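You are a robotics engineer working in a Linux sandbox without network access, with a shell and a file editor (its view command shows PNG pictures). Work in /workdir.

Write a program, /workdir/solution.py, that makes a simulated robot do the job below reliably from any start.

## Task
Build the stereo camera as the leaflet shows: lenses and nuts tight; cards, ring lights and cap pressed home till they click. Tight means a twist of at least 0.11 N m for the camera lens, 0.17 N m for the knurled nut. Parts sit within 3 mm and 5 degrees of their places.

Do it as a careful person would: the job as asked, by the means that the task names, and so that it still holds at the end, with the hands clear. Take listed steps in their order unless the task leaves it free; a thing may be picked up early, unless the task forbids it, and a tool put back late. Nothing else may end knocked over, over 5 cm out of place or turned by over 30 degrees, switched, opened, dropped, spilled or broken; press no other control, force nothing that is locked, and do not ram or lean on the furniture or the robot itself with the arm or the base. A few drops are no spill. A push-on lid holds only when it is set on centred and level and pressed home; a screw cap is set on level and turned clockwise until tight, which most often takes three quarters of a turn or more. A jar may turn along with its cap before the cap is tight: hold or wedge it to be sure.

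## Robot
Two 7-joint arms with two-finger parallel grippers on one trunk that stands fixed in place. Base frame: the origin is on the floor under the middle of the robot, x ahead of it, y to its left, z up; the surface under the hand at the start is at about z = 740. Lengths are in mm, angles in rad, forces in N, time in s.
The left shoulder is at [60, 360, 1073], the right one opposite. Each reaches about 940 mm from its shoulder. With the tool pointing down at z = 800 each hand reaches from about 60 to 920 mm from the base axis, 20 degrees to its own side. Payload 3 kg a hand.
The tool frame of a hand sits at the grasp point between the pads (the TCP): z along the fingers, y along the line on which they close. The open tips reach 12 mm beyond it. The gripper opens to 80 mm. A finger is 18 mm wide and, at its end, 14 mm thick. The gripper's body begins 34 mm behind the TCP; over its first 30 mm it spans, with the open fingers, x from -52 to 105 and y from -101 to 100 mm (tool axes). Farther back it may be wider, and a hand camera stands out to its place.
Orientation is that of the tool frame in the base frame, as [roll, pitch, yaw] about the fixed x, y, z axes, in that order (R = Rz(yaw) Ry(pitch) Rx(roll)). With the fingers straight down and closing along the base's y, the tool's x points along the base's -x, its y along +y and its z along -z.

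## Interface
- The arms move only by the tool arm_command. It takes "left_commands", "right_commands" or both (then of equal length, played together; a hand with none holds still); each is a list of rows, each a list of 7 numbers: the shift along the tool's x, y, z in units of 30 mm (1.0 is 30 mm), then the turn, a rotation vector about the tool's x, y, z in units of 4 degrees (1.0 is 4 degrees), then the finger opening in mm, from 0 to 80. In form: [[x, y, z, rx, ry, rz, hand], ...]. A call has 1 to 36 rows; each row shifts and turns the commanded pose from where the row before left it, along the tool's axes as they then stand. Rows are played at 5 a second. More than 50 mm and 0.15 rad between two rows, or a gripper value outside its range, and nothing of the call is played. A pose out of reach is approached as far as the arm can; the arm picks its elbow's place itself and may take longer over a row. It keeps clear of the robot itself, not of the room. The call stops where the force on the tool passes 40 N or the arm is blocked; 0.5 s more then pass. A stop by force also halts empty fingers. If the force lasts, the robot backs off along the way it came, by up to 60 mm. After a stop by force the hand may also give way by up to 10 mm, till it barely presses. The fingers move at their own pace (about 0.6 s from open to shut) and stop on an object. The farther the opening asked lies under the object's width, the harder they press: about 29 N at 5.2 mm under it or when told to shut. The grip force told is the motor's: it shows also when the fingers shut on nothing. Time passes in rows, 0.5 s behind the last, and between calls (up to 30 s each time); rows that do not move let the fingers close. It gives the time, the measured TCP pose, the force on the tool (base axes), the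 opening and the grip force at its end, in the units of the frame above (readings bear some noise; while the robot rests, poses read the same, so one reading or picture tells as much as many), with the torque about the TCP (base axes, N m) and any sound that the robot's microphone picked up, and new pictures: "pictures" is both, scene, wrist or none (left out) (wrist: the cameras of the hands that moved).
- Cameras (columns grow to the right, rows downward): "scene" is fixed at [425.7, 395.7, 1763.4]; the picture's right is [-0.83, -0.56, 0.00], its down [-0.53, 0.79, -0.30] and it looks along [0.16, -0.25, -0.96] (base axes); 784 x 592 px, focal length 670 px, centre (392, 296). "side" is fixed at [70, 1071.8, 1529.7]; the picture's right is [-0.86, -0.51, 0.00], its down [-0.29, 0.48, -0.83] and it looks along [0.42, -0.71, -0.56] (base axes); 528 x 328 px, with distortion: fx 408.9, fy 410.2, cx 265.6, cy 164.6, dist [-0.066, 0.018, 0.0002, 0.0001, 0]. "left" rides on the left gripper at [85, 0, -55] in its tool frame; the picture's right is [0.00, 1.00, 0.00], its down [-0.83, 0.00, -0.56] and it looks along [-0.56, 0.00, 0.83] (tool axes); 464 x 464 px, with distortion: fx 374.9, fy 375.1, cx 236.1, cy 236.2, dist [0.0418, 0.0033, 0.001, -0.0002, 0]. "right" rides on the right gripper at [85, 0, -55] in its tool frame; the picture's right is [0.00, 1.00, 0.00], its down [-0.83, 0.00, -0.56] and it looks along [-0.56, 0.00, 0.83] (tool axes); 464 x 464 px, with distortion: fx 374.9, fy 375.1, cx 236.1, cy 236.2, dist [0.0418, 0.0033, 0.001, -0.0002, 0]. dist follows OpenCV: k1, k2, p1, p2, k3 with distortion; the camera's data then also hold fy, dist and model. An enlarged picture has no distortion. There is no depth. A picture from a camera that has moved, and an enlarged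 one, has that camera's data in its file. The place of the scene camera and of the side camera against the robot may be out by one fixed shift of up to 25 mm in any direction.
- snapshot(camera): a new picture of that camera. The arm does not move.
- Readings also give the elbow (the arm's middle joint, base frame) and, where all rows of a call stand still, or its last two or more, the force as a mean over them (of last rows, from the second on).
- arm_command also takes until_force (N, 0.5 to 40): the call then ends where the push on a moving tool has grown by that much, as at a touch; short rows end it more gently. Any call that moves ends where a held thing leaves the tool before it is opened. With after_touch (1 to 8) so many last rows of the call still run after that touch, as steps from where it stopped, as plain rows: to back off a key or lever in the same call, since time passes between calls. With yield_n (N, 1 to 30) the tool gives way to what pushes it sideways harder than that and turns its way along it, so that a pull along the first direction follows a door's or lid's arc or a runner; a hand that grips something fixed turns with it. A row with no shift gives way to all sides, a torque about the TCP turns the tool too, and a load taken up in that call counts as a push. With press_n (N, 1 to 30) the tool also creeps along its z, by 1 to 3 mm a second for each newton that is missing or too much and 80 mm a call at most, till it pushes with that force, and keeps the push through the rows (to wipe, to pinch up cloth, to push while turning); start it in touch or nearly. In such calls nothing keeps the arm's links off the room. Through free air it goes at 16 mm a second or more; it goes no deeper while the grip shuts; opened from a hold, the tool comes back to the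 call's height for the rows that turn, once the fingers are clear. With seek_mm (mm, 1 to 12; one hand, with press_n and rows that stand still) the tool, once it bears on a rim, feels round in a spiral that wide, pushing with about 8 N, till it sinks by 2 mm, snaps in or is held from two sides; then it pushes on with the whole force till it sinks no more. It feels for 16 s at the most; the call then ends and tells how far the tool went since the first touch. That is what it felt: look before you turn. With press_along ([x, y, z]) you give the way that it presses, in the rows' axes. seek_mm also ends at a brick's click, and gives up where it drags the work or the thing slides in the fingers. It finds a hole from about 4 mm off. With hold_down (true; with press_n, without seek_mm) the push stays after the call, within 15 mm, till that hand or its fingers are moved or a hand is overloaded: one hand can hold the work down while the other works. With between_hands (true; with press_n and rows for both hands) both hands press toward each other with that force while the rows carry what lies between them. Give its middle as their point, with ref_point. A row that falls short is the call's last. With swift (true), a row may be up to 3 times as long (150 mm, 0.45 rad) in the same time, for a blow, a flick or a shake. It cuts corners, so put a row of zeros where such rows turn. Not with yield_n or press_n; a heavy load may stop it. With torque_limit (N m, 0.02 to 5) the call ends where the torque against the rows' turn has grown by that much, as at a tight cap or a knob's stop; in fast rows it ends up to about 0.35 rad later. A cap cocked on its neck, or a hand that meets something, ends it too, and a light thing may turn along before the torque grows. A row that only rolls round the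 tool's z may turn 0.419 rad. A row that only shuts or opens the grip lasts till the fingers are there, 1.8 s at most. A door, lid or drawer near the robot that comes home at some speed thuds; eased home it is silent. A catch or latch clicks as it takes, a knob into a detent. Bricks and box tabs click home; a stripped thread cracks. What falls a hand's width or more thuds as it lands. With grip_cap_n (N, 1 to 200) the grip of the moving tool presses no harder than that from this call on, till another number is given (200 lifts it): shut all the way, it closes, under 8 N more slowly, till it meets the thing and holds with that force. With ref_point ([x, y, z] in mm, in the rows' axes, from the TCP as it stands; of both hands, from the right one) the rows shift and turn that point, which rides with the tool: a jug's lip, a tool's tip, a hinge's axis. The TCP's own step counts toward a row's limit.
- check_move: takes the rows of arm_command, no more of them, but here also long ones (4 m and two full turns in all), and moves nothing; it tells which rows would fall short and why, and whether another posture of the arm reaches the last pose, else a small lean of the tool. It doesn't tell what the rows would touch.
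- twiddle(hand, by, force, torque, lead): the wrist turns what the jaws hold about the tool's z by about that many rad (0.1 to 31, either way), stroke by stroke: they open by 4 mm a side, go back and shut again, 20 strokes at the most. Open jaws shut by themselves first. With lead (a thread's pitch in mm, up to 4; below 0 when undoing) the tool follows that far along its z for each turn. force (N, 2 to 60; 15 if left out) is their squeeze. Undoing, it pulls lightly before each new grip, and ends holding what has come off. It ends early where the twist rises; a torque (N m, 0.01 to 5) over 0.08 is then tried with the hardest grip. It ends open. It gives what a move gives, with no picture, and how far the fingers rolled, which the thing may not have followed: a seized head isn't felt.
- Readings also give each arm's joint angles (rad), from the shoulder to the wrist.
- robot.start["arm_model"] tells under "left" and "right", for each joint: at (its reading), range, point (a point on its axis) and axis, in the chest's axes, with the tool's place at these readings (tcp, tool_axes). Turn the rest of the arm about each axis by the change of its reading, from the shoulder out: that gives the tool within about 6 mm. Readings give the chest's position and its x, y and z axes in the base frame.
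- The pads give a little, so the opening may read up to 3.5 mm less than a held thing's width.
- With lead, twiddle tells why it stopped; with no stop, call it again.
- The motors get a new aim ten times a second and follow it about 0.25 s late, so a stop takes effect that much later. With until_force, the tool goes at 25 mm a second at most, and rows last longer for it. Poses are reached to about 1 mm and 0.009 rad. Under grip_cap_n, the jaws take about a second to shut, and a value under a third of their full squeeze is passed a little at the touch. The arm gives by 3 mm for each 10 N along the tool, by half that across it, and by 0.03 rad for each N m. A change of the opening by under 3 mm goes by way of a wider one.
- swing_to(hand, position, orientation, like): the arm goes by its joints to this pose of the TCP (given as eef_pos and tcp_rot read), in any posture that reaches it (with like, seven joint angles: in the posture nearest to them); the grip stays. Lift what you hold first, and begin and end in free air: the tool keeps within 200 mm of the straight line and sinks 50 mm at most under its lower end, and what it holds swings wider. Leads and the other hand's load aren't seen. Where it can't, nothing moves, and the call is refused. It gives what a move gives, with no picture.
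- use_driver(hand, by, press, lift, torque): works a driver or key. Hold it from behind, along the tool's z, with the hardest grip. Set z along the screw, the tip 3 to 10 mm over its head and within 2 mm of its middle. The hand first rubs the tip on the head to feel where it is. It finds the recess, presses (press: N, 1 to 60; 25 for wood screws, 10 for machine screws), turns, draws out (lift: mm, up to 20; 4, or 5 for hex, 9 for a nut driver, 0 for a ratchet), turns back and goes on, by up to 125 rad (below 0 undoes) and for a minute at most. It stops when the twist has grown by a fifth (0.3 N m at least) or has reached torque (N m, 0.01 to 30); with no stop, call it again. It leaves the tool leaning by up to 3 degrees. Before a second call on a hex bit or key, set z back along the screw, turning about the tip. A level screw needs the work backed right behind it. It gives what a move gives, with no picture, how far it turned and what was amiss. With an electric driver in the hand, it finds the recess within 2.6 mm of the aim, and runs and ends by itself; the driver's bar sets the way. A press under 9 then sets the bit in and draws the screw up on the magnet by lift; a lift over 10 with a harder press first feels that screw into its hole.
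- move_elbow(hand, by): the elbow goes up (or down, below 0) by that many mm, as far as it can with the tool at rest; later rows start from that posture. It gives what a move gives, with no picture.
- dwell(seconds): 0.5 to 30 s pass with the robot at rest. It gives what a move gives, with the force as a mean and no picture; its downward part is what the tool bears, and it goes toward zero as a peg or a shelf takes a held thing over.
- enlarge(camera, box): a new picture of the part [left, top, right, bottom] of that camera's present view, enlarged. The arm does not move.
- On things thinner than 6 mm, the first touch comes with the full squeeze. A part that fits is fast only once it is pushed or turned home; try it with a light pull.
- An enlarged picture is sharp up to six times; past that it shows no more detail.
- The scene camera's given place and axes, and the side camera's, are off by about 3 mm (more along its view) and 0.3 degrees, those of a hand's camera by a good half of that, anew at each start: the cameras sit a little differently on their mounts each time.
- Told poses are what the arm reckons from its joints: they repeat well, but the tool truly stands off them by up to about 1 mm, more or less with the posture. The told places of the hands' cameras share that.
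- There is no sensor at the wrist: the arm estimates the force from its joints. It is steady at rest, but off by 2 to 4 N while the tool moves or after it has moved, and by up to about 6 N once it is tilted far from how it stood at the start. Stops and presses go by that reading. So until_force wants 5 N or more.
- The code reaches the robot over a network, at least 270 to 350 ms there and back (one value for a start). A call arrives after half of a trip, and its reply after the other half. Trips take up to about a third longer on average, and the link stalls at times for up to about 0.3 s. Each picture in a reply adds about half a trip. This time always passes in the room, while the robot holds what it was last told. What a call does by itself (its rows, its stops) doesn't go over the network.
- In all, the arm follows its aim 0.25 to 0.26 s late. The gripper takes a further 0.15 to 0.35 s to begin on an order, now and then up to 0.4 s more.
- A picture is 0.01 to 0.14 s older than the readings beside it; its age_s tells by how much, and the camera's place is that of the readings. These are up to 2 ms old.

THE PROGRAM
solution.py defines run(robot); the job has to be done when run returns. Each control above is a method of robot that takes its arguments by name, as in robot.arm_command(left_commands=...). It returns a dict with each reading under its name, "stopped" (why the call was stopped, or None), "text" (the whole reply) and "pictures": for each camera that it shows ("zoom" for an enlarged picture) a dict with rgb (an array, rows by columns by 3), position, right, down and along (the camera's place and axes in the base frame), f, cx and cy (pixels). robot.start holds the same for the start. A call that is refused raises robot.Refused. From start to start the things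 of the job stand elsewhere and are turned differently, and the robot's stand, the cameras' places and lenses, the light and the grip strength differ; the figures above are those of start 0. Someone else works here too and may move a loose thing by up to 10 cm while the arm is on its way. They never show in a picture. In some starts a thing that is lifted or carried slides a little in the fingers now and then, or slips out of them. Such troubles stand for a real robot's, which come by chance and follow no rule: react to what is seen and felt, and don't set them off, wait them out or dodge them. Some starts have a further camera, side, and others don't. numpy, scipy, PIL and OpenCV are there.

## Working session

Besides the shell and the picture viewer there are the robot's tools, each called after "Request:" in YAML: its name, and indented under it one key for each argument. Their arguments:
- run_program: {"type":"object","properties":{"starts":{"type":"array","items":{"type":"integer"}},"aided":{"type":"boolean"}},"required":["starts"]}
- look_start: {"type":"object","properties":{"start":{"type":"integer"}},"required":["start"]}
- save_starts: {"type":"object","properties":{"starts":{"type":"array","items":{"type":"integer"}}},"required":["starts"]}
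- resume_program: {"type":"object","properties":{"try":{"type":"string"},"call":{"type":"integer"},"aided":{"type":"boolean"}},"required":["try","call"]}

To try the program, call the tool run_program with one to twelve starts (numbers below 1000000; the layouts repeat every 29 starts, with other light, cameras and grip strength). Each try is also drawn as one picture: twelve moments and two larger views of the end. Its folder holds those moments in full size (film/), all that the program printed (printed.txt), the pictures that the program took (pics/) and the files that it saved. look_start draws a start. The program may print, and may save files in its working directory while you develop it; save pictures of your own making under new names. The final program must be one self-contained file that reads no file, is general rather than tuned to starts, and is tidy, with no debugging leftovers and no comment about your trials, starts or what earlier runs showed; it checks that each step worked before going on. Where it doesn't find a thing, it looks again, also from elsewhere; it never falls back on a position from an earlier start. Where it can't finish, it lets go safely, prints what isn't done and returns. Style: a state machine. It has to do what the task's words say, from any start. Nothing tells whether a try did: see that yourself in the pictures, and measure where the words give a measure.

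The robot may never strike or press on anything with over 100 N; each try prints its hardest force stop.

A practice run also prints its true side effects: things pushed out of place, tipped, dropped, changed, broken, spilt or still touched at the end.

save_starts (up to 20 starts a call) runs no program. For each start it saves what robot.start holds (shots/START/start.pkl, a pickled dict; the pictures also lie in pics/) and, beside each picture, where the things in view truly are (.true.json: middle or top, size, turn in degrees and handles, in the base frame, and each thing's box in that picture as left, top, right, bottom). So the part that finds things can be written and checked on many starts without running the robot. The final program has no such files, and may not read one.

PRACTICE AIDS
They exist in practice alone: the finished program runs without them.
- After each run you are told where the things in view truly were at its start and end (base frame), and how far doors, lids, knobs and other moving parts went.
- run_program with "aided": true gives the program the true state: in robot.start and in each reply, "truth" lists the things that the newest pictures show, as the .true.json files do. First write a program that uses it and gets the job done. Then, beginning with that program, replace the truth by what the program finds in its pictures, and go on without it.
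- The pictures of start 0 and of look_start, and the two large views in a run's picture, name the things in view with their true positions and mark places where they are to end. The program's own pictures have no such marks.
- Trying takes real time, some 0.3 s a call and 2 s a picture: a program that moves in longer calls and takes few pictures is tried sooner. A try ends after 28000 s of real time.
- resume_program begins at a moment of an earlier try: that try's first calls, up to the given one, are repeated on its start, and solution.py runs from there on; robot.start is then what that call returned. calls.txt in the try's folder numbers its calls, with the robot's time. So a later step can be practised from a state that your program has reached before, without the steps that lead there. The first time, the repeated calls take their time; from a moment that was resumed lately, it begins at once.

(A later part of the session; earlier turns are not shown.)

Request:
run_program:
  starts: [232,233,235,236,238,240,242,243,246,248,249,251]

```text
start 232: the program ran to its end; ended at 1001 s after 340 calls; force stops 0; side effects: none; picture: runs/031_start232/film.png
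truly, at the start (base frame, mm): camera base middle [559.0, 181.0, 752.0], turned 89.0 degrees; camera cube middle [592.0, 382.0, 759.0], turned 149.0 degrees; camera cube middle [844.0, 499.0, 759.0], turned -112.0 degrees; pattern projector middle [831.0, 428.0, 771.0], turned -128.0 degrees; camera hood middle [774.0, 222.0, 782.0], turned -113.0 degrees; lens filter middle [802.0, -45.0, 747.0], turned -93.0 degrees; lens filter middle [702.0, -49.0, 747.0], turned 156.0 degrees; image card middle [725.0, 410.0, 769.0], turned -90.0 degrees; power card middle [725.0, 470.0, 769.0], turned -90.0 degrees; camera lens middle [605.0, -233.0, 755.0], turned -65.0 degrees; camera lens middle [752.0, -197.0, 755.0], turned 3.0 degrees; knurled nut middle [572.0, 481.0, 748.0], turned 138.0 degrees; ring light middle [538.0, -28.0, 749.0], turned -76.0 degrees; knurled nut middle [658.0, 309.0, 748.0], turned -15.0 degrees; ring light middle [491.0, -152.0, 749.0], turned -33.0 degrees; projector cap middle [646.0, -2.0, 747.0], turned 78.0 degrees
truly, at the end (base frame, mm): camera base middle [558.0, 182.0, 752.0], turned 89.0 degrees; camera cube middle [557.0, 107.0, 771.0], turned 89.0 degrees; camera cube middle [560.0, 257.0, 771.0], turned 179.0 degrees; pattern projector middle [559.0, 182.0, 783.0], turned -91.0 degrees; camera hood middle [558.0, 181.0, 794.0], turned -91.0 degrees; lens filter middle [559.0, 256.0, 837.0], turned -50.0 degrees; lens filter middle [557.0, 106.0, 837.0], turned 168.0 degrees; image card middle [558.0, 144.0, 776.0], turned -91.0 degrees; power card middle [559.0, 219.0, 776.0], turned -91.0 degrees; camera lens middle [560.0, 257.0, 801.0], turned 127.0 degrees; camera lens middle [557.0, 107.0, 801.0], turned 73.0 degrees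; knurled nut middle [555.0, 42.0, 765.0], turned 135.0 degrees; ring light middle [560.0, 256.0, 839.0], turned -77.0 degrees; knurled nut middle [561.0, 321.0, 765.0], turned 73.0 degrees; ring light middle [557.0, 106.0, 839.0], turned -18.0 degrees; projector cap middle [558.0, 181.0, 837.0], turned 78.0 degrees

start 233: the program ran to its end; ended at 1010 s after 352 calls; force stops 0; side effects: none; picture: runs/031_start233/film.png
truly, at the start (base frame, mm): camera base middle [579.0, 223.0, 752.0], turned -87.0 degrees; camera cube middle [739.0, 367.0, 759.0], turned 5.0 degrees; camera cube middle [534.0, 567.0, 759.0], turned 133.0 degrees; pattern projector middle [539.0, 668.0, 771.0], turned 151.0 degrees; camera hood middle [720.0, 2.0, 782.0], turned -91.0 degrees; lens filter middle [818.0, 131.0, 747.0], turned -40.0 degrees; lens filter middle [519.0, -41.0, 747.0], turned -117.0 degrees; image card middle [725.0, 460.0, 769.0], turned -90.0 degrees; power card middle [725.0, 520.0, 769.0], turned -90.0 degrees; camera lens middle [826.0, 33.0, 755.0], turned 159.0 degrees; camera lens middle [456.0, 168.0, 755.0], turned 81.0 degrees; knurled nut middle [484.0, 420.0, 748.0], turned 57.0 degrees; ring light middle [782.0, -244.0, 749.0], turned -115.0 degrees; knurled nut middle [694.0, 584.0, 748.0], turned 165.0 degrees; ring light middle [523.0, -132.0, 749.0], turned 70.0 degrees; projector cap middle [705.0, -215.0, 747.0], turned 65.0 degrees
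truly, at the end (base frame, mm): camera base middle [576.0, 222.0, 752.0], turned -87.0 degrees; camera cube middle [580.0, 147.0, 771.0], turned 3.0 degrees; camera cube middle [572.0, 297.0, 771.0], turned 93.0 degrees; pattern projector middle [576.0, 222.0, 783.0], turned 93.0 degrees; camera hood middle [577.0, 223.0, 794.0], turned -87.0 degrees; lens filter middle [581.0, 148.0, 837.0], turned -67.0 degrees; lens filter middle [573.0, 298.0, 837.0], turned -84.0 degrees; image card middle [574.0, 259.0, 776.0], turned -87.0 degrees; power card middle [578.0, 184.0, 776.0], turned -86.0 degrees; camera lens middle [580.0, 147.0, 801.0], turned -68.0 degrees; camera lens middle [572.0, 297.0, 801.0], turned 109.0 degrees; knurled nut middle [584.0, 82.0, 765.0], turned 68.0 degrees; ring light middle [581.0, 148.0, 839.0], turned -82.0 degrees; knurled nut middle [568.0, 361.0, 765.0], turned 83.0 degrees; ring light middle [573.0, 297.0, 839.0], turned 104.0 degrees; projector cap middle [577.0, 223.0, 838.0], turned 112.0 degrees

start 235: the program ran to its end; ended at 1268 s after 474 calls; force stops 0; side effects: none; picture: runs/031_start235/film.png
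truly, at the start (base frame, mm): camera base middle [591.0, 198.0, 752.0], turned -96.0 degrees; camera cube middle [864.0, 449.0, 759.0], turned 157.0 degrees; camera cube middle [725.0, 677.0, 759.0], turned -170.0 degrees; pattern projector middle [493.0, 385.0, 771.0], turned 2.0 degrees; camera hood middle [843.0, 155.0, 782.0], turned 85.0 degrees; lens filter middle [730.0, 53.0, 747.0], turned 167.0 degrees; lens filter middle [764.0, 169.0, 747.0], turned -10.0 degrees; image card middle [725.0, 460.0, 769.0], turned -90.0 degrees; power card middle [725.0, 520.0, 769.0], turned -90.0 degrees; camera lens middle [549.0, -56.0, 755.0], turned -124.0 degrees; camera lens middle [545.0, -132.0, 755.0], turned -147.0 degrees; knurled nut middle [617.0, 564.0, 748.0], turned 39.0 degrees; ring light middle [488.0, 155.0, 749.0], turned -101.0 degrees; knurled nut middle [684.0, 357.0, 748.0], turned -124.0 degrees; ring light middle [478.0, 19.0, 749.0], turned -121.0 degrees; projector cap middle [640.0, -150.0, 747.0], turned -90.0 degrees
truly, at the end (base frame, mm): camera base middle [590.0, 199.0, 752.0], turned -96.0 degrees; camera cube middle [582.0, 124.0, 771.0], turned 174.0 degrees; camera cube middle [597.0, 273.0, 771.0], turned 84.0 degrees; pattern projector middle [590.0, 199.0, 783.0], turned -96.0 degrees; camera hood middle [589.0, 200.0, 794.0], turned 84.0 degrees; lens filter middle [581.0, 125.0, 837.0], turned 177.0 degrees; lens filter middle [598.0, 274.0, 837.0], turned -5.0 degrees; image card middle [593.0, 237.0, 776.0], turned -95.0 degrees; power card middle [586.0, 161.0, 776.0], turned -96.0 degrees; camera lens middle [597.0, 273.0, 801.0], turned -43.0 degrees; camera lens middle [582.0, 124.0, 801.0], turned -30.0 degrees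; knurled nut middle [604.0, 338.0, 765.0], turned -36.0 degrees; ring light middle [582.0, 125.0, 839.0], turned -166.0 degrees; knurled nut middle [576.0, 59.0, 765.0], turned -137.0 degrees; ring light middle [597.0, 274.0, 839.0], turned -81.0 degrees; projector cap middle [589.0, 200.0, 838.0], turned -51.0 degrees
Setback: the lens has left the fingers
Setback: the hood has left the fingers

start 236: the program ran to its end; ended at 968 s after 334 calls; force stops 0; side effects: none; picture: runs/031_start236/film.png
truly, at the start (base frame, mm): camera base middle [680.0, 50.0, 752.0], turned -90.0 degrees; camera cube middle [547.0, 12.0, 759.0], turned 135.0 degrees; camera cube middle [636.0, 334.0, 759.0], turned -175.0 degrees; pattern projector middle [875.0, 328.0, 771.0], turned -141.0 degrees; camera hood middle [864.0, 83.0, 782.0], turned -73.0 degrees; lens filter middle [683.0, -404.0, 747.0], turned -171.0 degrees; lens filter middle [669.0, -210.0, 747.0], turned -12.0 degrees; image card middle [775.0, 310.0, 769.0], turned -90.0 degrees; power card middle [775.0, 370.0, 769.0], turned -90.0 degrees; camera lens middle [605.0, 16.0, 755.0], turned 44.0 degrees; camera lens middle [585.0, -290.0, 755.0], turned -11.0 degrees; knurled nut middle [550.0, 181.0, 748.0], turned 39.0 degrees; ring light middle [553.0, -78.0, 749.0], turned 178.0 degrees; knurled nut middle [908.0, 389.0, 748.0], turned 93.0 degrees; ring light middle [835.0, -240.0, 749.0], turned -14.0 degrees; projector cap middle [727.0, -197.0, 747.0], turned 31.0 degrees
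truly, at the end (base frame, mm): camera base middle [680.0, 53.0, 752.0], turned -91.0 degrees; camera cube middle [679.0, -22.0, 771.0], turned 89.0 degrees; camera cube middle [682.0, 128.0, 771.0], turned 179.0 degrees; pattern projector middle [680.0, 53.0, 783.0], turned -91.0 degrees; camera hood middle [681.0, 54.0, 794.0], turned -91.0 degrees; lens filter middle [682.0, 128.0, 837.0], turned -143.0 degrees; lens filter middle [680.0, -21.0, 837.0], turned 1.0 degrees; image card middle [681.0, 91.0, 776.0], turned -91.0 degrees; power card middle [679.0, 15.0, 776.0], turned -91.0 degrees; camera lens middle [682.0, 128.0, 801.0], turned 23.0 degrees; camera lens middle [679.0, -22.0, 801.0], turned 44.0 degrees; knurled nut middle [683.0, 193.0, 765.0], turned 32.0 degrees; ring light middle [682.0, 129.0, 839.0], turned -138.0 degrees; knurled nut middle [677.0, -87.0, 765.0], turned 115.0 degrees; ring light middle [679.0, -21.0, 839.0], turned 45.0 degrees; projector cap middle [681.0, 54.0, 838.0], turned 46.0 degrees

start 238: the program ran to its end; ended at 1012 s after 334 calls; force stops 0; side effects: none; picture: runs/031_start238/film.png
truly, at the start (base frame, mm): camera base middle [716.0, 170.0, 752.0], turned -178.0 degrees; camera cube middle [514.0, 407.0, 759.0], turned 66.0 degrees; camera cube middle [601.0, 447.0, 759.0], turned -44.0 degrees; pattern projector middle [643.0, 344.0, 771.0], turned 155.0 degrees; camera hood middle [817.0, -89.0, 782.0], turned 99.0 degrees; lens filter middle [488.0, 7.0, 747.0], turned 92.0 degrees; lens filter middle [616.0, -167.0, 747.0], turned -4.0 degrees; image card middle [725.0, 360.0, 769.0], turned -90.0 degrees; power card middle [725.0, 420.0, 769.0], turned -90.0 degrees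; camera lens middle [551.0, -66.0, 755.0], turned -111.0 degrees; camera lens middle [550.0, -283.0, 755.0], turned 61.0 degrees; knurled nut middle [584.0, 506.0, 748.0], turned 40.0 degrees; ring light middle [630.0, -65.0, 749.0], turned 41.0 degrees; knurled nut middle [674.0, 273.0, 748.0], turned 1.0 degrees; ring light middle [704.0, -332.0, 749.0], turned 106.0 degrees; projector cap middle [477.0, -165.0, 747.0], turned -136.0 degrees
truly, at the end (base frame, mm): camera base middle [556.0, 185.0, 752.0], turned 93.0 degrees; camera cube middle [552.0, 260.0, 771.0], turned 3.0 degrees; camera cube middle [559.0, 110.0, 771.0], turned -88.0 degrees; pattern projector middle [556.0, 185.0, 783.0], turned 93.0 degrees; camera hood middle [557.0, 185.0, 794.0], turned -87.0 degrees; lens filter middle [553.0, 259.0, 837.0], turned -162.0 degrees; lens filter middle [561.0, 110.0, 837.0], turned 28.0 degrees; image card middle [558.0, 147.0, 776.0], turned -87.0 degrees; power card middle [554.0, 223.0, 776.0], turned -87.0 degrees; camera lens middle [559.0, 110.0, 801.0], turned -53.0 degrees; camera lens middle [552.0, 260.0, 801.0], turned 138.0 degrees; knurled nut middle [563.0, 45.0, 765.0], turned 1.0 degrees; ring light middle [560.0, 110.0, 839.0], turned 58.0 degrees; knurled nut middle [549.0, 325.0, 765.0], turned 74.0 degrees; ring light middle [553.0, 259.0, 839.0], turned 154.0 degrees; projector cap middle [557.0, 185.0, 838.0], turned -43.0 degrees

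start 240: the program ran to its end; ended at 932 s after 307 calls; force stops 0; side effects: none; picture: runs/031_start240/film.png
truly, at the start (base frame, mm): camera base middle [614.0, -142.0, 752.0], turned -94.0 degrees; camera cube middle [624.0, 348.0, 759.0], turned -110.0 degrees; camera cube middle [520.0, 47.0, 759.0], turned -130.0 degrees; pattern projector middle [538.0, 282.0, 771.0], turned 38.0 degrees; camera hood middle [771.0, 80.0, 782.0], turned 78.0 degrees; lens filter middle [510.0, -438.0, 747.0], turned 97.0 degrees; lens filter middle [552.0, -381.0, 747.0], turned -16.0 degrees; image card middle [725.0, 260.0, 769.0], turned -90.0 degrees; power card middle [725.0, 320.0, 769.0], turned -90.0 degrees; camera lens middle [782.0, -344.0, 755.0], turned -113.0 degrees; camera lens middle [745.0, -226.0, 755.0], turned 177.0 degrees; knurled nut middle [522.0, 170.0, 748.0], turned 152.0 degrees; ring light middle [507.0, -53.0, 749.0], turned 25.0 degrees; knurled nut middle [735.0, 405.0, 748.0], turned 177.0 degrees; ring light middle [808.0, -280.0, 749.0], turned 178.0 degrees; projector cap middle [699.0, -347.0, 747.0], turned -3.0 degrees
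truly, at the end (base frame, mm): camera base middle [613.0, -142.0, 752.0], turned -97.0 degrees; camera cube middle [622.0, -67.0, 771.0], turned 173.0 degrees; camera cube middle [604.0, -216.0, 771.0], turned -97.0 degrees; pattern projector middle [613.0, -142.0, 783.0], turned 83.0 degrees; camera hood middle [613.0, -141.0, 794.0], turned 83.0 degrees; lens filter middle [603.0, -216.0, 837.0], turned 125.0 degrees; lens filter middle [623.0, -67.0, 837.0], turned 7.0 degrees; image card middle [618.0, -104.0, 776.0], turned -97.0 degrees; power card middle [608.0, -180.0, 776.0], turned -97.0 degrees; camera lens middle [604.0, -216.0, 801.0], turned -150.0 degrees; knurled nut middle [596.0, -281.0, 765.0], turned 167.0 degrees; ring light middle [604.0, -216.0, 839.0], turned 63.0 degrees; knurled nut middle [630.0, -3.0, 765.0], turned 106.0 degrees; ring light middle [623.0, -67.0, 839.0], turned -158.0 degrees; projector cap middle [613.0, -141.0, 838.0], turned 20.0 degrees

start 242: the program ran to its end; ended at 1113 s after 422 calls; force stops 0; side effects: none; picture: runs/031_start242/film.png
truly, at the start (base frame, mm): camera base middle [589.0, 37.0, 752.0], turned -89.0 degrees; camera cube middle [578.0, 299.0, 759.0], turned -24.0 degrees; camera cube middle [454.0, 84.0, 759.0], turned 129.0 degrees; pattern projector middle [746.0, 288.0, 771.0], turned 178.0 degrees; camera hood middle [691.0, 72.0, 782.0], turned -87.0 degrees; lens filter middle [775.0, -12.0, 747.0], turned 100.0 degrees; lens filter middle [508.0, -6.0, 747.0], turned 142.0 degrees; image card middle [675.0, 310.0, 769.0], turned -90.0 degrees; power card middle [675.0, 370.0, 769.0], turned -90.0 degrees; camera lens middle [679.0, -324.0, 755.0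], turned 136.0 degrees; camera lens middle [606.0, -253.0, 755.0], turned -80.0 degrees; knurled nut middle [492.0, 374.0, 748.0], turned 179.0 degrees; ring light middle [730.0, -149.0, 749.0], turned 12.0 degrees; knurled nut middle [651.0, 456.0, 748.0], turned -41.0 degrees; ring light middle [440.0, -120.0, 749.0], turned 150.0 degrees; projector cap middle [426.0, -27.0, 747.0], turned -173.0 degrees
truly, at the end (base frame, mm): camera base middle [590.0, 39.0, 752.0], turned -89.0 degrees; camera cube middle [591.0, -36.0, 771.0], turned -89.0 degrees; camera cube middle [589.0, 114.0, 771.0], turned 90.0 degrees; pattern projector middle [590.0, 39.0, 783.0], turned -90.0 degrees; camera hood middle [590.0, 39.0, 794.0], turned -90.0 degrees; lens filter middle [589.0, 114.0, 837.0], turned 148.0 degrees; lens filter middle [591.0, -35.0, 837.0], turned 80.0 degrees; image card middle [589.0, 77.0, 776.0], turned -89.0 degrees; power card middle [590.0, 1.0, 776.0], turned -89.0 degrees; camera lens middle [589.0, 114.0, 801.0], turned -137.0 degrees; camera lens middle [591.0, -36.0, 801.0], turned -21.0 degrees; knurled nut middle [591.0, -101.0, 765.0], turned -161.0 degrees; ring light middle [590.0, -35.0, 839.0], turned 28.0 degrees; knurled nut middle [588.0, 179.0, 765.0], turned -103.0 degrees; ring light middle [589.0, 114.0, 839.0], turned 159.0 degrees; projector cap middle [590.0, 39.0, 838.0], turned -156.0 degrees
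Setback: the projector has left the fingers
Setback: the fingers did not get hold of the cube

start 243: the program ran to its end; ended at 1044 s after 372 calls; force stops 0; side effects: none; picture: runs/031_start243/film.png
truly, at the start (base frame, mm): camera base middle [734.0, 41.0, 752.0], turned -90.0 degrees; camera cube middle [674.0, 356.0, 759.0], turned 101.0 degrees; camera cube middle [657.0, 152.0, 759.0], turned 107.0 degrees; pattern projector middle [921.0, 412.0, 771.0], turned -159.0 degrees; camera hood middle [882.0, 66.0, 782.0], turned 95.0 degrees; lens filter middle [628.0, -239.0, 747.0], turned 90.0 degrees; lens filter middle [600.0, -299.0, 747.0], turned -27.0 degrees; image card middle [825.0, 310.0, 769.0], turned -90.0 degrees; power card middle [825.0, 370.0, 769.0], turned -90.0 degrees; camera lens middle [717.0, -214.0, 755.0], turned 127.0 degrees; camera lens middle [867.0, -304.0, 755.0], turned 98.0 degrees; knurled nut middle [593.0, 172.0, 748.0], turned 101.0 degrees; ring light middle [617.0, -4.0, 749.0], turned 78.0 degrees; knurled nut middle [597.0, 252.0, 748.0], turned 45.0 degrees; ring light middle [825.0, -221.0, 749.0], turned -9.0 degrees; projector cap middle [787.0, -343.0, 747.0], turned 24.0 degrees
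truly, at the end (base frame, mm): camera base middle [736.0, 42.0, 752.0], turned -92.0 degrees; camera cube middle [734.0, -33.0, 771.0], turned 88.0 degrees; camera cube middle [739.0, 117.0, 771.0], turned 88.0 degrees; pattern projector middle [736.0, 42.0, 783.0], turned 89.0 degrees; camera hood middle [736.0, 43.0, 794.0], turned 88.0 degrees; lens filter middle [739.0, 118.0, 837.0], turned 103.0 degrees; lens filter middle [733.0, -32.0, 837.0], turned 1.0 degrees; image card middle [738.0, 80.0, 776.0], turned -92.0 degrees; power card middle [735.0, 4.0, 776.0], turned -92.0 degrees; camera lens middle [739.0, 117.0, 801.0], turned -150.0 degrees; camera lens middle [734.0, -33.0, 801.0], turned -179.0 degrees; knurled nut middle [741.0, 182.0, 765.0], turned 87.0 degrees; ring light middle [739.0, 118.0, 839.0], turned 45.0 degrees; knurled nut middle [731.0, -98.0, 765.0], turned 56.0 degrees; ring light middle [733.0, -32.0, 839.0], turned 4.0 degrees; projector cap middle [736.0, 43.0, 838.0], turned 81.0 degrees
Setback: the lens is not where it was thought to be

start 246: the program ran to its end; ended at 1138 s after 424 calls; force stops 0; side effects: none; picture: runs/031_start246/film.png
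truly, at the start (base frame, mm): camera base middle [583.0, 170.0, 752.0], turned 93.0 degrees; camera cube middle [520.0, 418.0, 759.0], turned 84.0 degrees; camera cube middle [692.0, 305.0, 759.0], turned 39.0 degrees; pattern projector middle [798.0, 539.0, 771.0], turned 107.0 degrees; camera hood middle [776.0, 114.0, 782.0], turned -88.0 degrees; lens filter middle [843.0, -302.0, 747.0], turned -88.0 degrees; lens filter middle [762.0, -258.0, 747.0], turned 18.0 degrees; image card middle [775.0, 360.0, 769.0], turned -90.0 degrees; power card middle [775.0, 420.0, 769.0], turned -90.0 degrees; camera lens middle [650.0, -196.0, 755.0], turned 18.0 degrees; camera lens middle [673.0, -53.0, 755.0], turned -68.0 degrees; knurled nut middle [690.0, 365.0, 748.0], turned -13.0 degrees; ring light middle [891.0, 130.0, 749.0], turned 156.0 degrees; knurled nut middle [860.0, 219.0, 748.0], turned -76.0 degrees; ring light middle [748.0, -187.0, 749.0], turned -96.0 degrees; projector cap middle [620.0, -137.0, 747.0], turned -126.0 degrees
truly, at the end (base frame, mm): camera base middle [584.0, 168.0, 752.0], turned 93.0 degrees; camera cube middle [580.0, 243.0, 771.0], turned 3.0 degrees; camera cube middle [587.0, 94.0, 771.0], turned 3.0 degrees; pattern projector middle [584.0, 169.0, 783.0], turned 93.0 degrees; camera hood middle [584.0, 167.0, 794.0], turned -88.0 degrees; lens filter middle [581.0, 242.0, 837.0], turned -40.0 degrees; lens filter middle [587.0, 93.0, 837.0], turned 36.0 degrees; image card middle [585.0, 130.0, 776.0], turned -87.0 degrees; power card middle [582.0, 206.0, 776.0], turned -87.0 degrees; camera lens middle [587.0, 94.0, 801.0], turned 77.0 degrees; camera lens middle [580.0, 243.0, 801.0], turned 8.0 degrees; knurled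 nut middle [590.0, 28.0, 765.0], turned -8.0 degrees; ring light middle [581.0, 242.0, 839.0], turned 136.0 degrees; knurled nut middle [577.0, 308.0, 765.0], turned -118.0 degrees; ring light middle [587.0, 92.0, 839.0], turned -63.0 degrees; projector cap middle [584.0, 167.0, 838.0], turned 37.0 degrees
Setback: the fingers did not get hold of the ring light
Setback: the cap has left the fingers

start 248: the program ran to its end; ended at 1221 s after 466 calls; force stops 0; side effects: none; picture: runs/031_start248/film.png
truly, at the start (base frame, mm): camera base middle [713.0, 119.0, 752.0], turned -83.0 degrees; camera cube middle [681.0, 381.0, 759.0], turned 28.0 degrees; camera cube middle [738.0, 480.0, 759.0], turned 33.0 degrees; pattern projector middle [624.0, 414.0, 771.0], turned 30.0 degrees; camera hood middle [915.0, 141.0, 782.0], turned 108.0 degrees; lens filter middle [586.0, 134.0, 747.0], turned 6.0 degrees; lens filter middle [648.0, -101.0, 747.0], turned -22.0 degrees; image card middle [825.0, 410.0, 769.0], turned -90.0 degrees; power card middle [825.0, 470.0, 769.0], turned -90.0 degrees; camera lens middle [873.0, -59.0, 755.0], turned -52.0 degrees; camera lens middle [615.0, -203.0, 755.0], turned 47.0 degrees; knurled nut middle [617.0, 267.0, 748.0], turned 50.0 degrees; ring light middle [572.0, 7.0, 749.0], turned 150.0 degrees; knurled nut middle [662.0, 518.0, 748.0], turned -86.0 degrees; ring light middle [643.0, -336.0, 749.0], turned 76.0 degrees; projector cap middle [695.0, -200.0, 747.0], turned -49.0 degrees
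truly, at the end (base frame, mm): camera base middle [714.0, 123.0, 752.0], turned -85.0 degrees; camera cube middle [706.0, 197.0, 771.0], turned 5.0 degrees; camera cube middle [720.0, 48.0, 771.0], turned 5.0 degrees; pattern projector middle [713.0, 123.0, 783.0], turned -85.0 degrees; camera hood middle [714.0, 124.0, 794.0], turned 95.0 degrees; lens filter middle [721.0, 49.0, 837.0], turned -13.0 degrees; lens filter middle [706.0, 199.0, 837.0], turned 10.0 degrees; image card middle [710.0, 161.0, 776.0], turned -84.0 degrees; power card middle [717.0, 85.0, 776.0], turned -85.0 degrees; camera lens middle [720.0, 48.0, 801.0], turned 25.0 degrees; camera lens middle [706.0, 197.0, 801.0], turned 117.0 degrees; knurled nut middle [726.0, -16.0, 765.0], turned 139.0 degrees; ring light middle [707.0, 199.0, 839.0], turned 171.0 degrees; knurled nut middle [701.0, 263.0, 765.0], turned 170.0 degrees; ring light middle [721.0, 49.0, 839.0], turned 112.0 degrees; projector cap middle [714.0, 124.0, 838.0], turned -52.0 degrees
Setback: the fingers did not get hold of the lens
Setback: the lens is not where it was thought to be
Setback: the filter has left the fingers

start 249: the program ran to its end; ended at 1054 s after 372 calls; force stops 0; side effects: none; picture: runs/031_start249/film.png
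truly, at the start (base frame, mm): camera base middle [606.0, 1.0, 752.0], turned -95.0 degrees; camera cube middle [559.0, 297.0, 759.0], turned 48.0 degrees; camera cube middle [582.0, 236.0, 759.0], turned -160.0 degrees; pattern projector middle [565.0, 360.0, 771.0], turned 126.0 degrees; camera hood middle [733.0, -84.0, 782.0], turned -82.0 degrees; lens filter middle [537.0, -355.0, 747.0], turned -18.0 degrees; lens filter middle [845.0, -134.0, 747.0], turned 87.0 degrees; image card middle [725.0, 260.0, 769.0], turned -90.0 degrees; power card middle [725.0, 320.0, 769.0], turned -90.0 degrees; camera lens middle [481.0, 15.0, 755.0], turned -170.0 degrees; camera lens middle [499.0, -426.0, 755.0], turned -156.0 degrees; knurled nut middle [611.0, 423.0, 748.0], turned 15.0 degrees; ring light middle [455.0, -102.0, 749.0], turned -143.0 degrees; knurled nut middle [830.0, 145.0, 748.0], turned -66.0 degrees; ring light middle [807.0, -327.0, 749.0], turned 61.0 degrees; projector cap middle [607.0, -361.0, 747.0], turned -38.0 degrees
truly, at the end (base frame, mm): camera base middle [605.0, 0.0, 752.0], turned -98.0 degrees; camera cube middle [596.0, -74.0, 771.0], turned -8.0 degrees; camera cube middle [615.0, 75.0, 771.0], turned 172.0 degrees; pattern projector middle [605.0, 0.0, 783.0], turned 82.0 degrees; camera hood middle [605.0, 0.0, 794.0], turned -98.0 degrees; lens filter middle [614.0, 75.0, 837.0], turned 20.0 degrees; lens filter middle [595.0, -74.0, 837.0], turned 122.0 degrees; image card middle [610.0, 38.0, 776.0], turned -97.0 degrees; power card middle [600.0, -38.0, 776.0], turned -98.0 degrees; camera lens middle [596.0, -74.0, 801.0], turned -167.0 degrees; camera lens middle [615.0, 75.0, 801.0], turned -62.0 degrees; knurled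 nut middle [587.0, -139.0, 765.0], turned -40.0 degrees; ring light middle [595.0, -74.0, 839.0], turned -136.0 degrees; knurled nut middle [624.0, 139.0, 765.0], turned -115.0 degrees; ring light middle [615.0, 74.0, 839.0], turned 98.0 degrees; projector cap middle [605.0, 0.0, 838.0], turned -1.0 degrees

start 251: the program ran to its end; ended at 995 s after 341 calls; force stops 0; side effects: none; picture: runs/031_start251/film.png
truly, at the start (base frame, mm): camera base middle [624.0, 138.0, 752.0], turned 91.0 degrees; camera cube middle [514.0, 9.0, 759.0], turned -67.0 degrees; camera cube middle [534.0, 326.0, 759.0], turned 139.0 degrees; pattern projector middle [480.0, 384.0, 771.0], turned -136.0 degrees; camera hood middle [764.0, 178.0, 782.0], turned -103.0 degrees; lens filter middle [691.0, -69.0, 747.0], turned 177.0 degrees; lens filter middle [736.0, -239.0, 747.0], turned -5.0 degrees; image card middle [725.0, 360.0, 769.0], turned -90.0 degrees; power card middle [725.0, 420.0, 769.0], turned -90.0 degrees; camera lens middle [832.0, -117.0, 755.0], turned 83.0 degrees; camera lens middle [645.0, -182.0, 755.0], turned -21.0 degrees; knurled nut middle [581.0, 488.0, 748.0], turned -143.0 degrees; ring light middle [806.0, -29.0, 749.0], turned 71.0 degrees; knurled nut middle [483.0, 174.0, 748.0], turned 119.0 degrees; ring light middle [491.0, -153.0, 749.0], turned 12.0 degrees; projector cap middle [568.0, -117.0, 747.0], turned 33.0 degrees
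truly, at the end (base frame, mm): camera base middle [622.0, 138.0, 752.0], turned 90.0 degrees; camera cube middle [622.0, 63.0, 771.0], turned 0.0 degrees; camera cube middle [622.0, 213.0, 771.0], turned 90.0 degrees; pattern projector middle [622.0, 138.0, 783.0], turned -90.0 degrees; camera hood middle [622.0, 137.0, 794.0], turned -90.0 degrees; lens filter middle [622.0, 212.0, 837.0], turned -153.0 degrees; lens filter middle [623.0, 62.0, 837.0], turned 9.0 degrees; image card middle [622.0, 100.0, 776.0], turned -90.0 degrees; power card middle [622.0, 176.0, 776.0], turned -90.0 degrees; camera lens middle [622.0, 213.0, 801.0], turned -145.0 degrees; camera lens middle [622.0, 63.0, 801.0], turned 37.0 degrees; knurled nut middle [622.0, 278.0, 765.0], turned 156.0 degrees; ring light middle [622.0, 212.0, 839.0], turned 118.0 degrees; knurled nut middle [622.0, -2.0, 765.0], turned 167.0 degrees; ring light middle [622.0, 62.0, 839.0], turned 13.0 degrees; projector cap middle [622.0, 137.0, 838.0], turned 64.0 degrees
```

```bash
cd /workdir; for r in runs/031_start*; do echo "## $r"; grep -n -E "^(!!|end|   (identify|likeliest|STALE))" $r/log.txt | cut -c1-150; done; grep -n -E "plan.*lens|twiddle" runs/031_start240/log.txt | cut -c1-220
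```

```text
## runs/031_start232
731:end 1000.4 15
## runs/031_start233
528:   STALE
530:   STALE
532:   STALE
753:end 1010.1 15
## runs/031_start235
16:   likeliest lens 6 merit 0.35 [544.0, -140.0, 755.65] 
44:   identify lens sure 0.78 [544.64, -132.24, 755.65] lean 0 guess [544.0, -140.0, 755.65] 
254:!! carry Setback the lens has left the fingers 
274:   likeliest lens 6 merit 0.62 [568.0, -148.0, 755.65] 
286:   identify lens sure 0.72 [567.94, -149.63, 754.8] lean 90 guess [568.0, -148.0, 755.65] 
313:   identify lens sure 0.84 [580.42, -151.59, 755.65] lean 0 guess [581.53, -151.42, 755.65] 
446:!! carry Setback the hood has left the fingers 
466:   likeliest hood 6 merit 0.75 [472.0, -132.0, 782.0] 
478:   identify hood sure 0.88 [462.04, -193.4, 767.0] lean 90 guess [472.0, -132.0, 782.0] 
505:   identify hood sure 0.96 [500.64, -198.27, 782.0] lean 0 guess [549.22, -200.88, 782.0] 
710:   STALE
712:   STALE
714:   STALE
936:end 1267.6 15
## runs/031_start236
725:end 967.6 15
## runs/031_start238
729:end 1011.6 15
## runs/031_start240
674:end 932.0 15
## runs/031_start242
151:!! carry Setback the projector has left the fingers 
171:   likeliest projector 6 merit 0.89 [732.0, 332.0, 770.95] 
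184:   identify projector sure 0.71 [727.26, 340.88, 751.7] lean 90 guess [732.0, 332.0, 770.95] 
211:   identify projector sure 0.72 [733.05, 343.28, 770.95] lean 0 guess [735.2, 342.09, 770.95] 
218:   STALE
220:   STALE
331:!! grasp Setback the fingers did not get hold of the cube 
365:   identify cube sure 0.81 [580.51, 361.28, 758.8] lean 0 guess [578.06, 300.37, 758.8] 
858:end 1113.3 15
## runs/031_start243
258:!! approach Setback the lens is not where it was thought to be 
290:   identify lens sure 0.85 [564.25, 116.6, 755.65] lean 0 guess [564.76, 114.72, 755.65] 
789:end 1044.2 15
## runs/031_start246
640:!! grasp Setback the fingers did not get hold of the ring light 
672:   identify ring light sure 0.93 [831.52, 92.91, 748.95] lean 0 guess [891.33, 129.0, 748.85] 
725:!! carry Setback the cap has left the fingers 
756:   identify cap sure 0.96 [665.88, -259.53, 747.5] lean 180 guess [665.79, -259.21, 747.4] 
783:   identify cap sure 0.69 [666.65, -263.87, 754.75] lean 90 guess [662.87, -268.57, 754.8] 
810:   identify cap sure 0.99 [665.06, -270.94, 747.5] lean 0 guess [664.42, -270.67, 747.5] 
853:end 1137.7 15
## runs/031_start248
236:!! grasp Setback the fingers did not get hold of the lens 
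267:   identify lens sure 0.00 [612.23, -197.06, 760.08] lean 26 guess [615.13, -201.72, 755.65] 
268:!! examine Setback the lens is not where it was thought to be 
302:   identify lens sure 0.81 [577.13, -114.91, 755.65] lean 0 guess [577.08, -114.93, 755.65] 
623:!! carry Setback the filter has left the fingers 
654:   identify filter sure 0.88 [655.29, -98.73, 747.1] lean 0 guess [655.11, -97.93, 747.1] 
742:   identify filter sure 0.96 [721.1, 49.72, 840.47] lean 12 guess [720.6, 50.09, 836.92] 
770:   identify filter sure 0.90 [627.27, -71.76, 747.1] lean 0 guess [627.88, -71.83, 747.1] 
933:end 1221.0 15
## runs/031_start249
397:   STALE
399:   STALE
780:end 1053.6 15
## runs/031_start251
399:   STALE
405:   STALE
407:   STALE
411:   STALE
422:   STALE
432:   STALE
440:   STALE
442:   STALE
444:   STALE
734:end 995.1 15
226:   plan right lens step 29.2 [784.39, -344.77, 772.5, 45.0, 0.0, 0.0] -> [619.15, -67.26, 817.77, 110.66, 0.0, 0.0] cost 0.14 cpu 0.09
258:   . twiddle 115 271.3 12.01 6 None [619.5, -67.4, 818.7]
259:   . twiddle 116 300.5 5.22 4 the twist at the wrist rose to the torque asked for [620.6, -67.8, 818.8]
270:   plan right lens step 29.2 [746.84, -225.93, 772.5, 60.0, 0.0, 0.0] -> [607.56, -216.39, 817.62, 95.44, 0.0, 0.0] cost 0.16 cpu 0.06
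302:   . twiddle 133 384.6 12.01 6 None [607.8, -217.2, 818.5]
303:   . twiddle 134 413.8 5.29 4 the twist at the wrist rose to the torque asked for [608.1, -217.3, 818.2]
```

View /workdir/runs/031_start240/film.png

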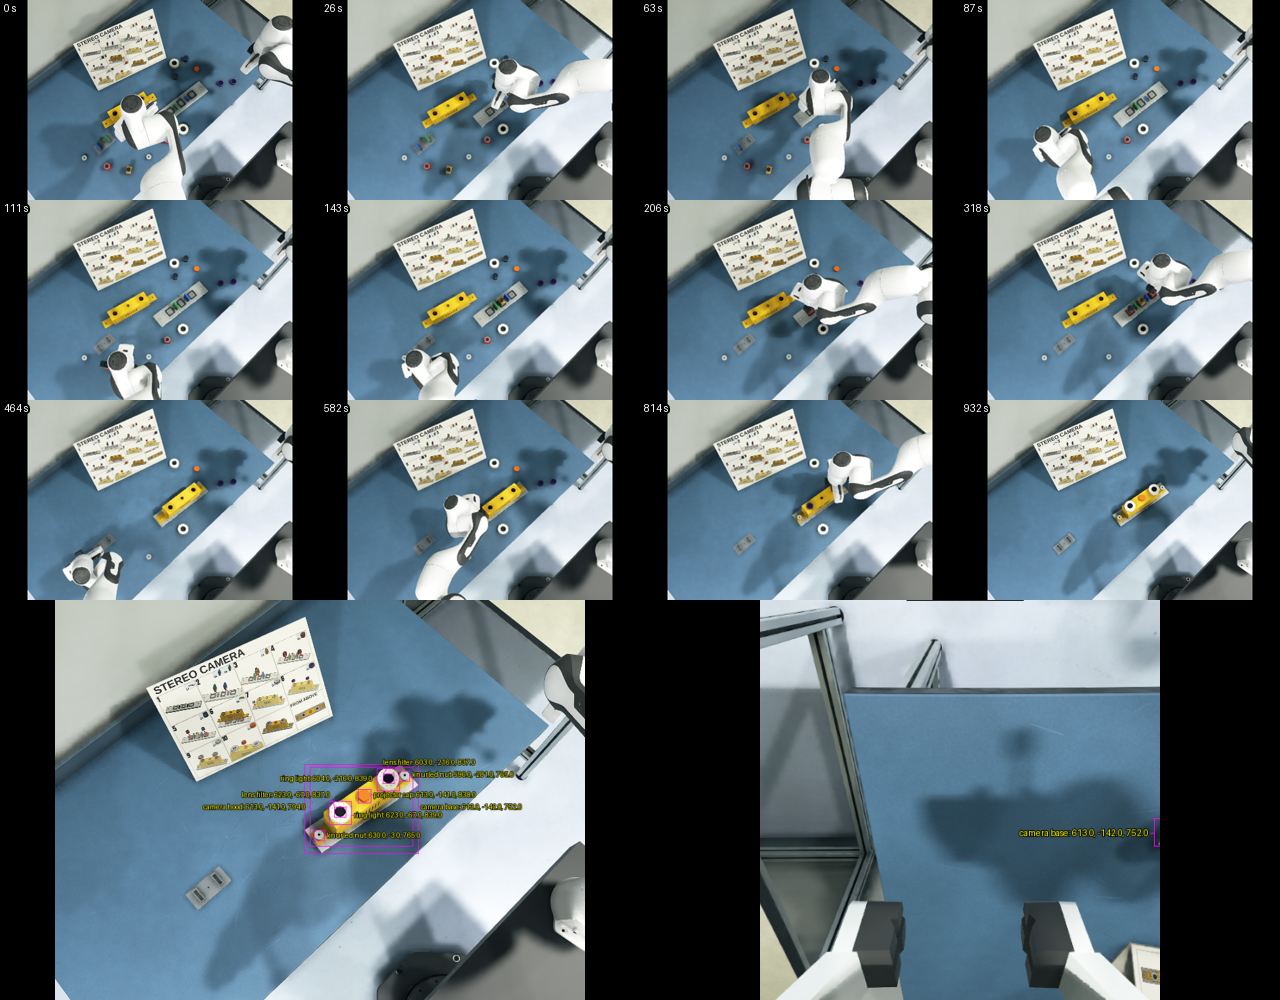

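```bash
cd /workdir && ls; ls v | head -80; ls runs/031_start240 runs/031_start240/film; ls runs/031_start240/pics | head -5
```

```text
__pycache__
brief.sh
build.sh
collect1.py
crop.py
dev.py
drops.py
ed.py
exp2.py
exp3.py
exp_common.py
exp_drop.py
exp_head.py
exp_hood.py
exp_nut.py
exp_slip.py
exp_tight.py
fake.py
fin.py
fk.py
leaf.py
lib0.py
lib1.py
meas.py
mont.py
pics
rat.py
rect.py
runs
sd.py
sd2.py
seg.sh
short.sh
shots
slides.py
slips.py
solution.py
src
src_017
src_019
src_024
src_027
src_029
src_030
start0
t1.py
t10.py
t11.py
t12.py
t13.py
t14.py
t15.py
t16.py
t17.py
t18.py
t19.py
t2.py
t20.py
t21.py
t22.py
t3.py
t4.py
t5.py
t6.py
t7.py
t8.py
t9.py
tab.py
v
viewdata.py
viewsurvey.py
why.sh
a.png
leaf.png
m.png
runs/031_start240:
calls.txt
film
film.png
log.txt
pics
printed.txt
solution.py
views.pkl

runs/031_start240/film:
00_0s.png
01_26s.png
02_63s.png
03_87s.png
04_111s.png
05_143s.png
06_206s.png
07_318s.png
08_464s.png
09_582s.png
10_814s.png
11_932s.png
000_left.json
000_left.png
000_right.json
000_right.png
000_scene.json
```

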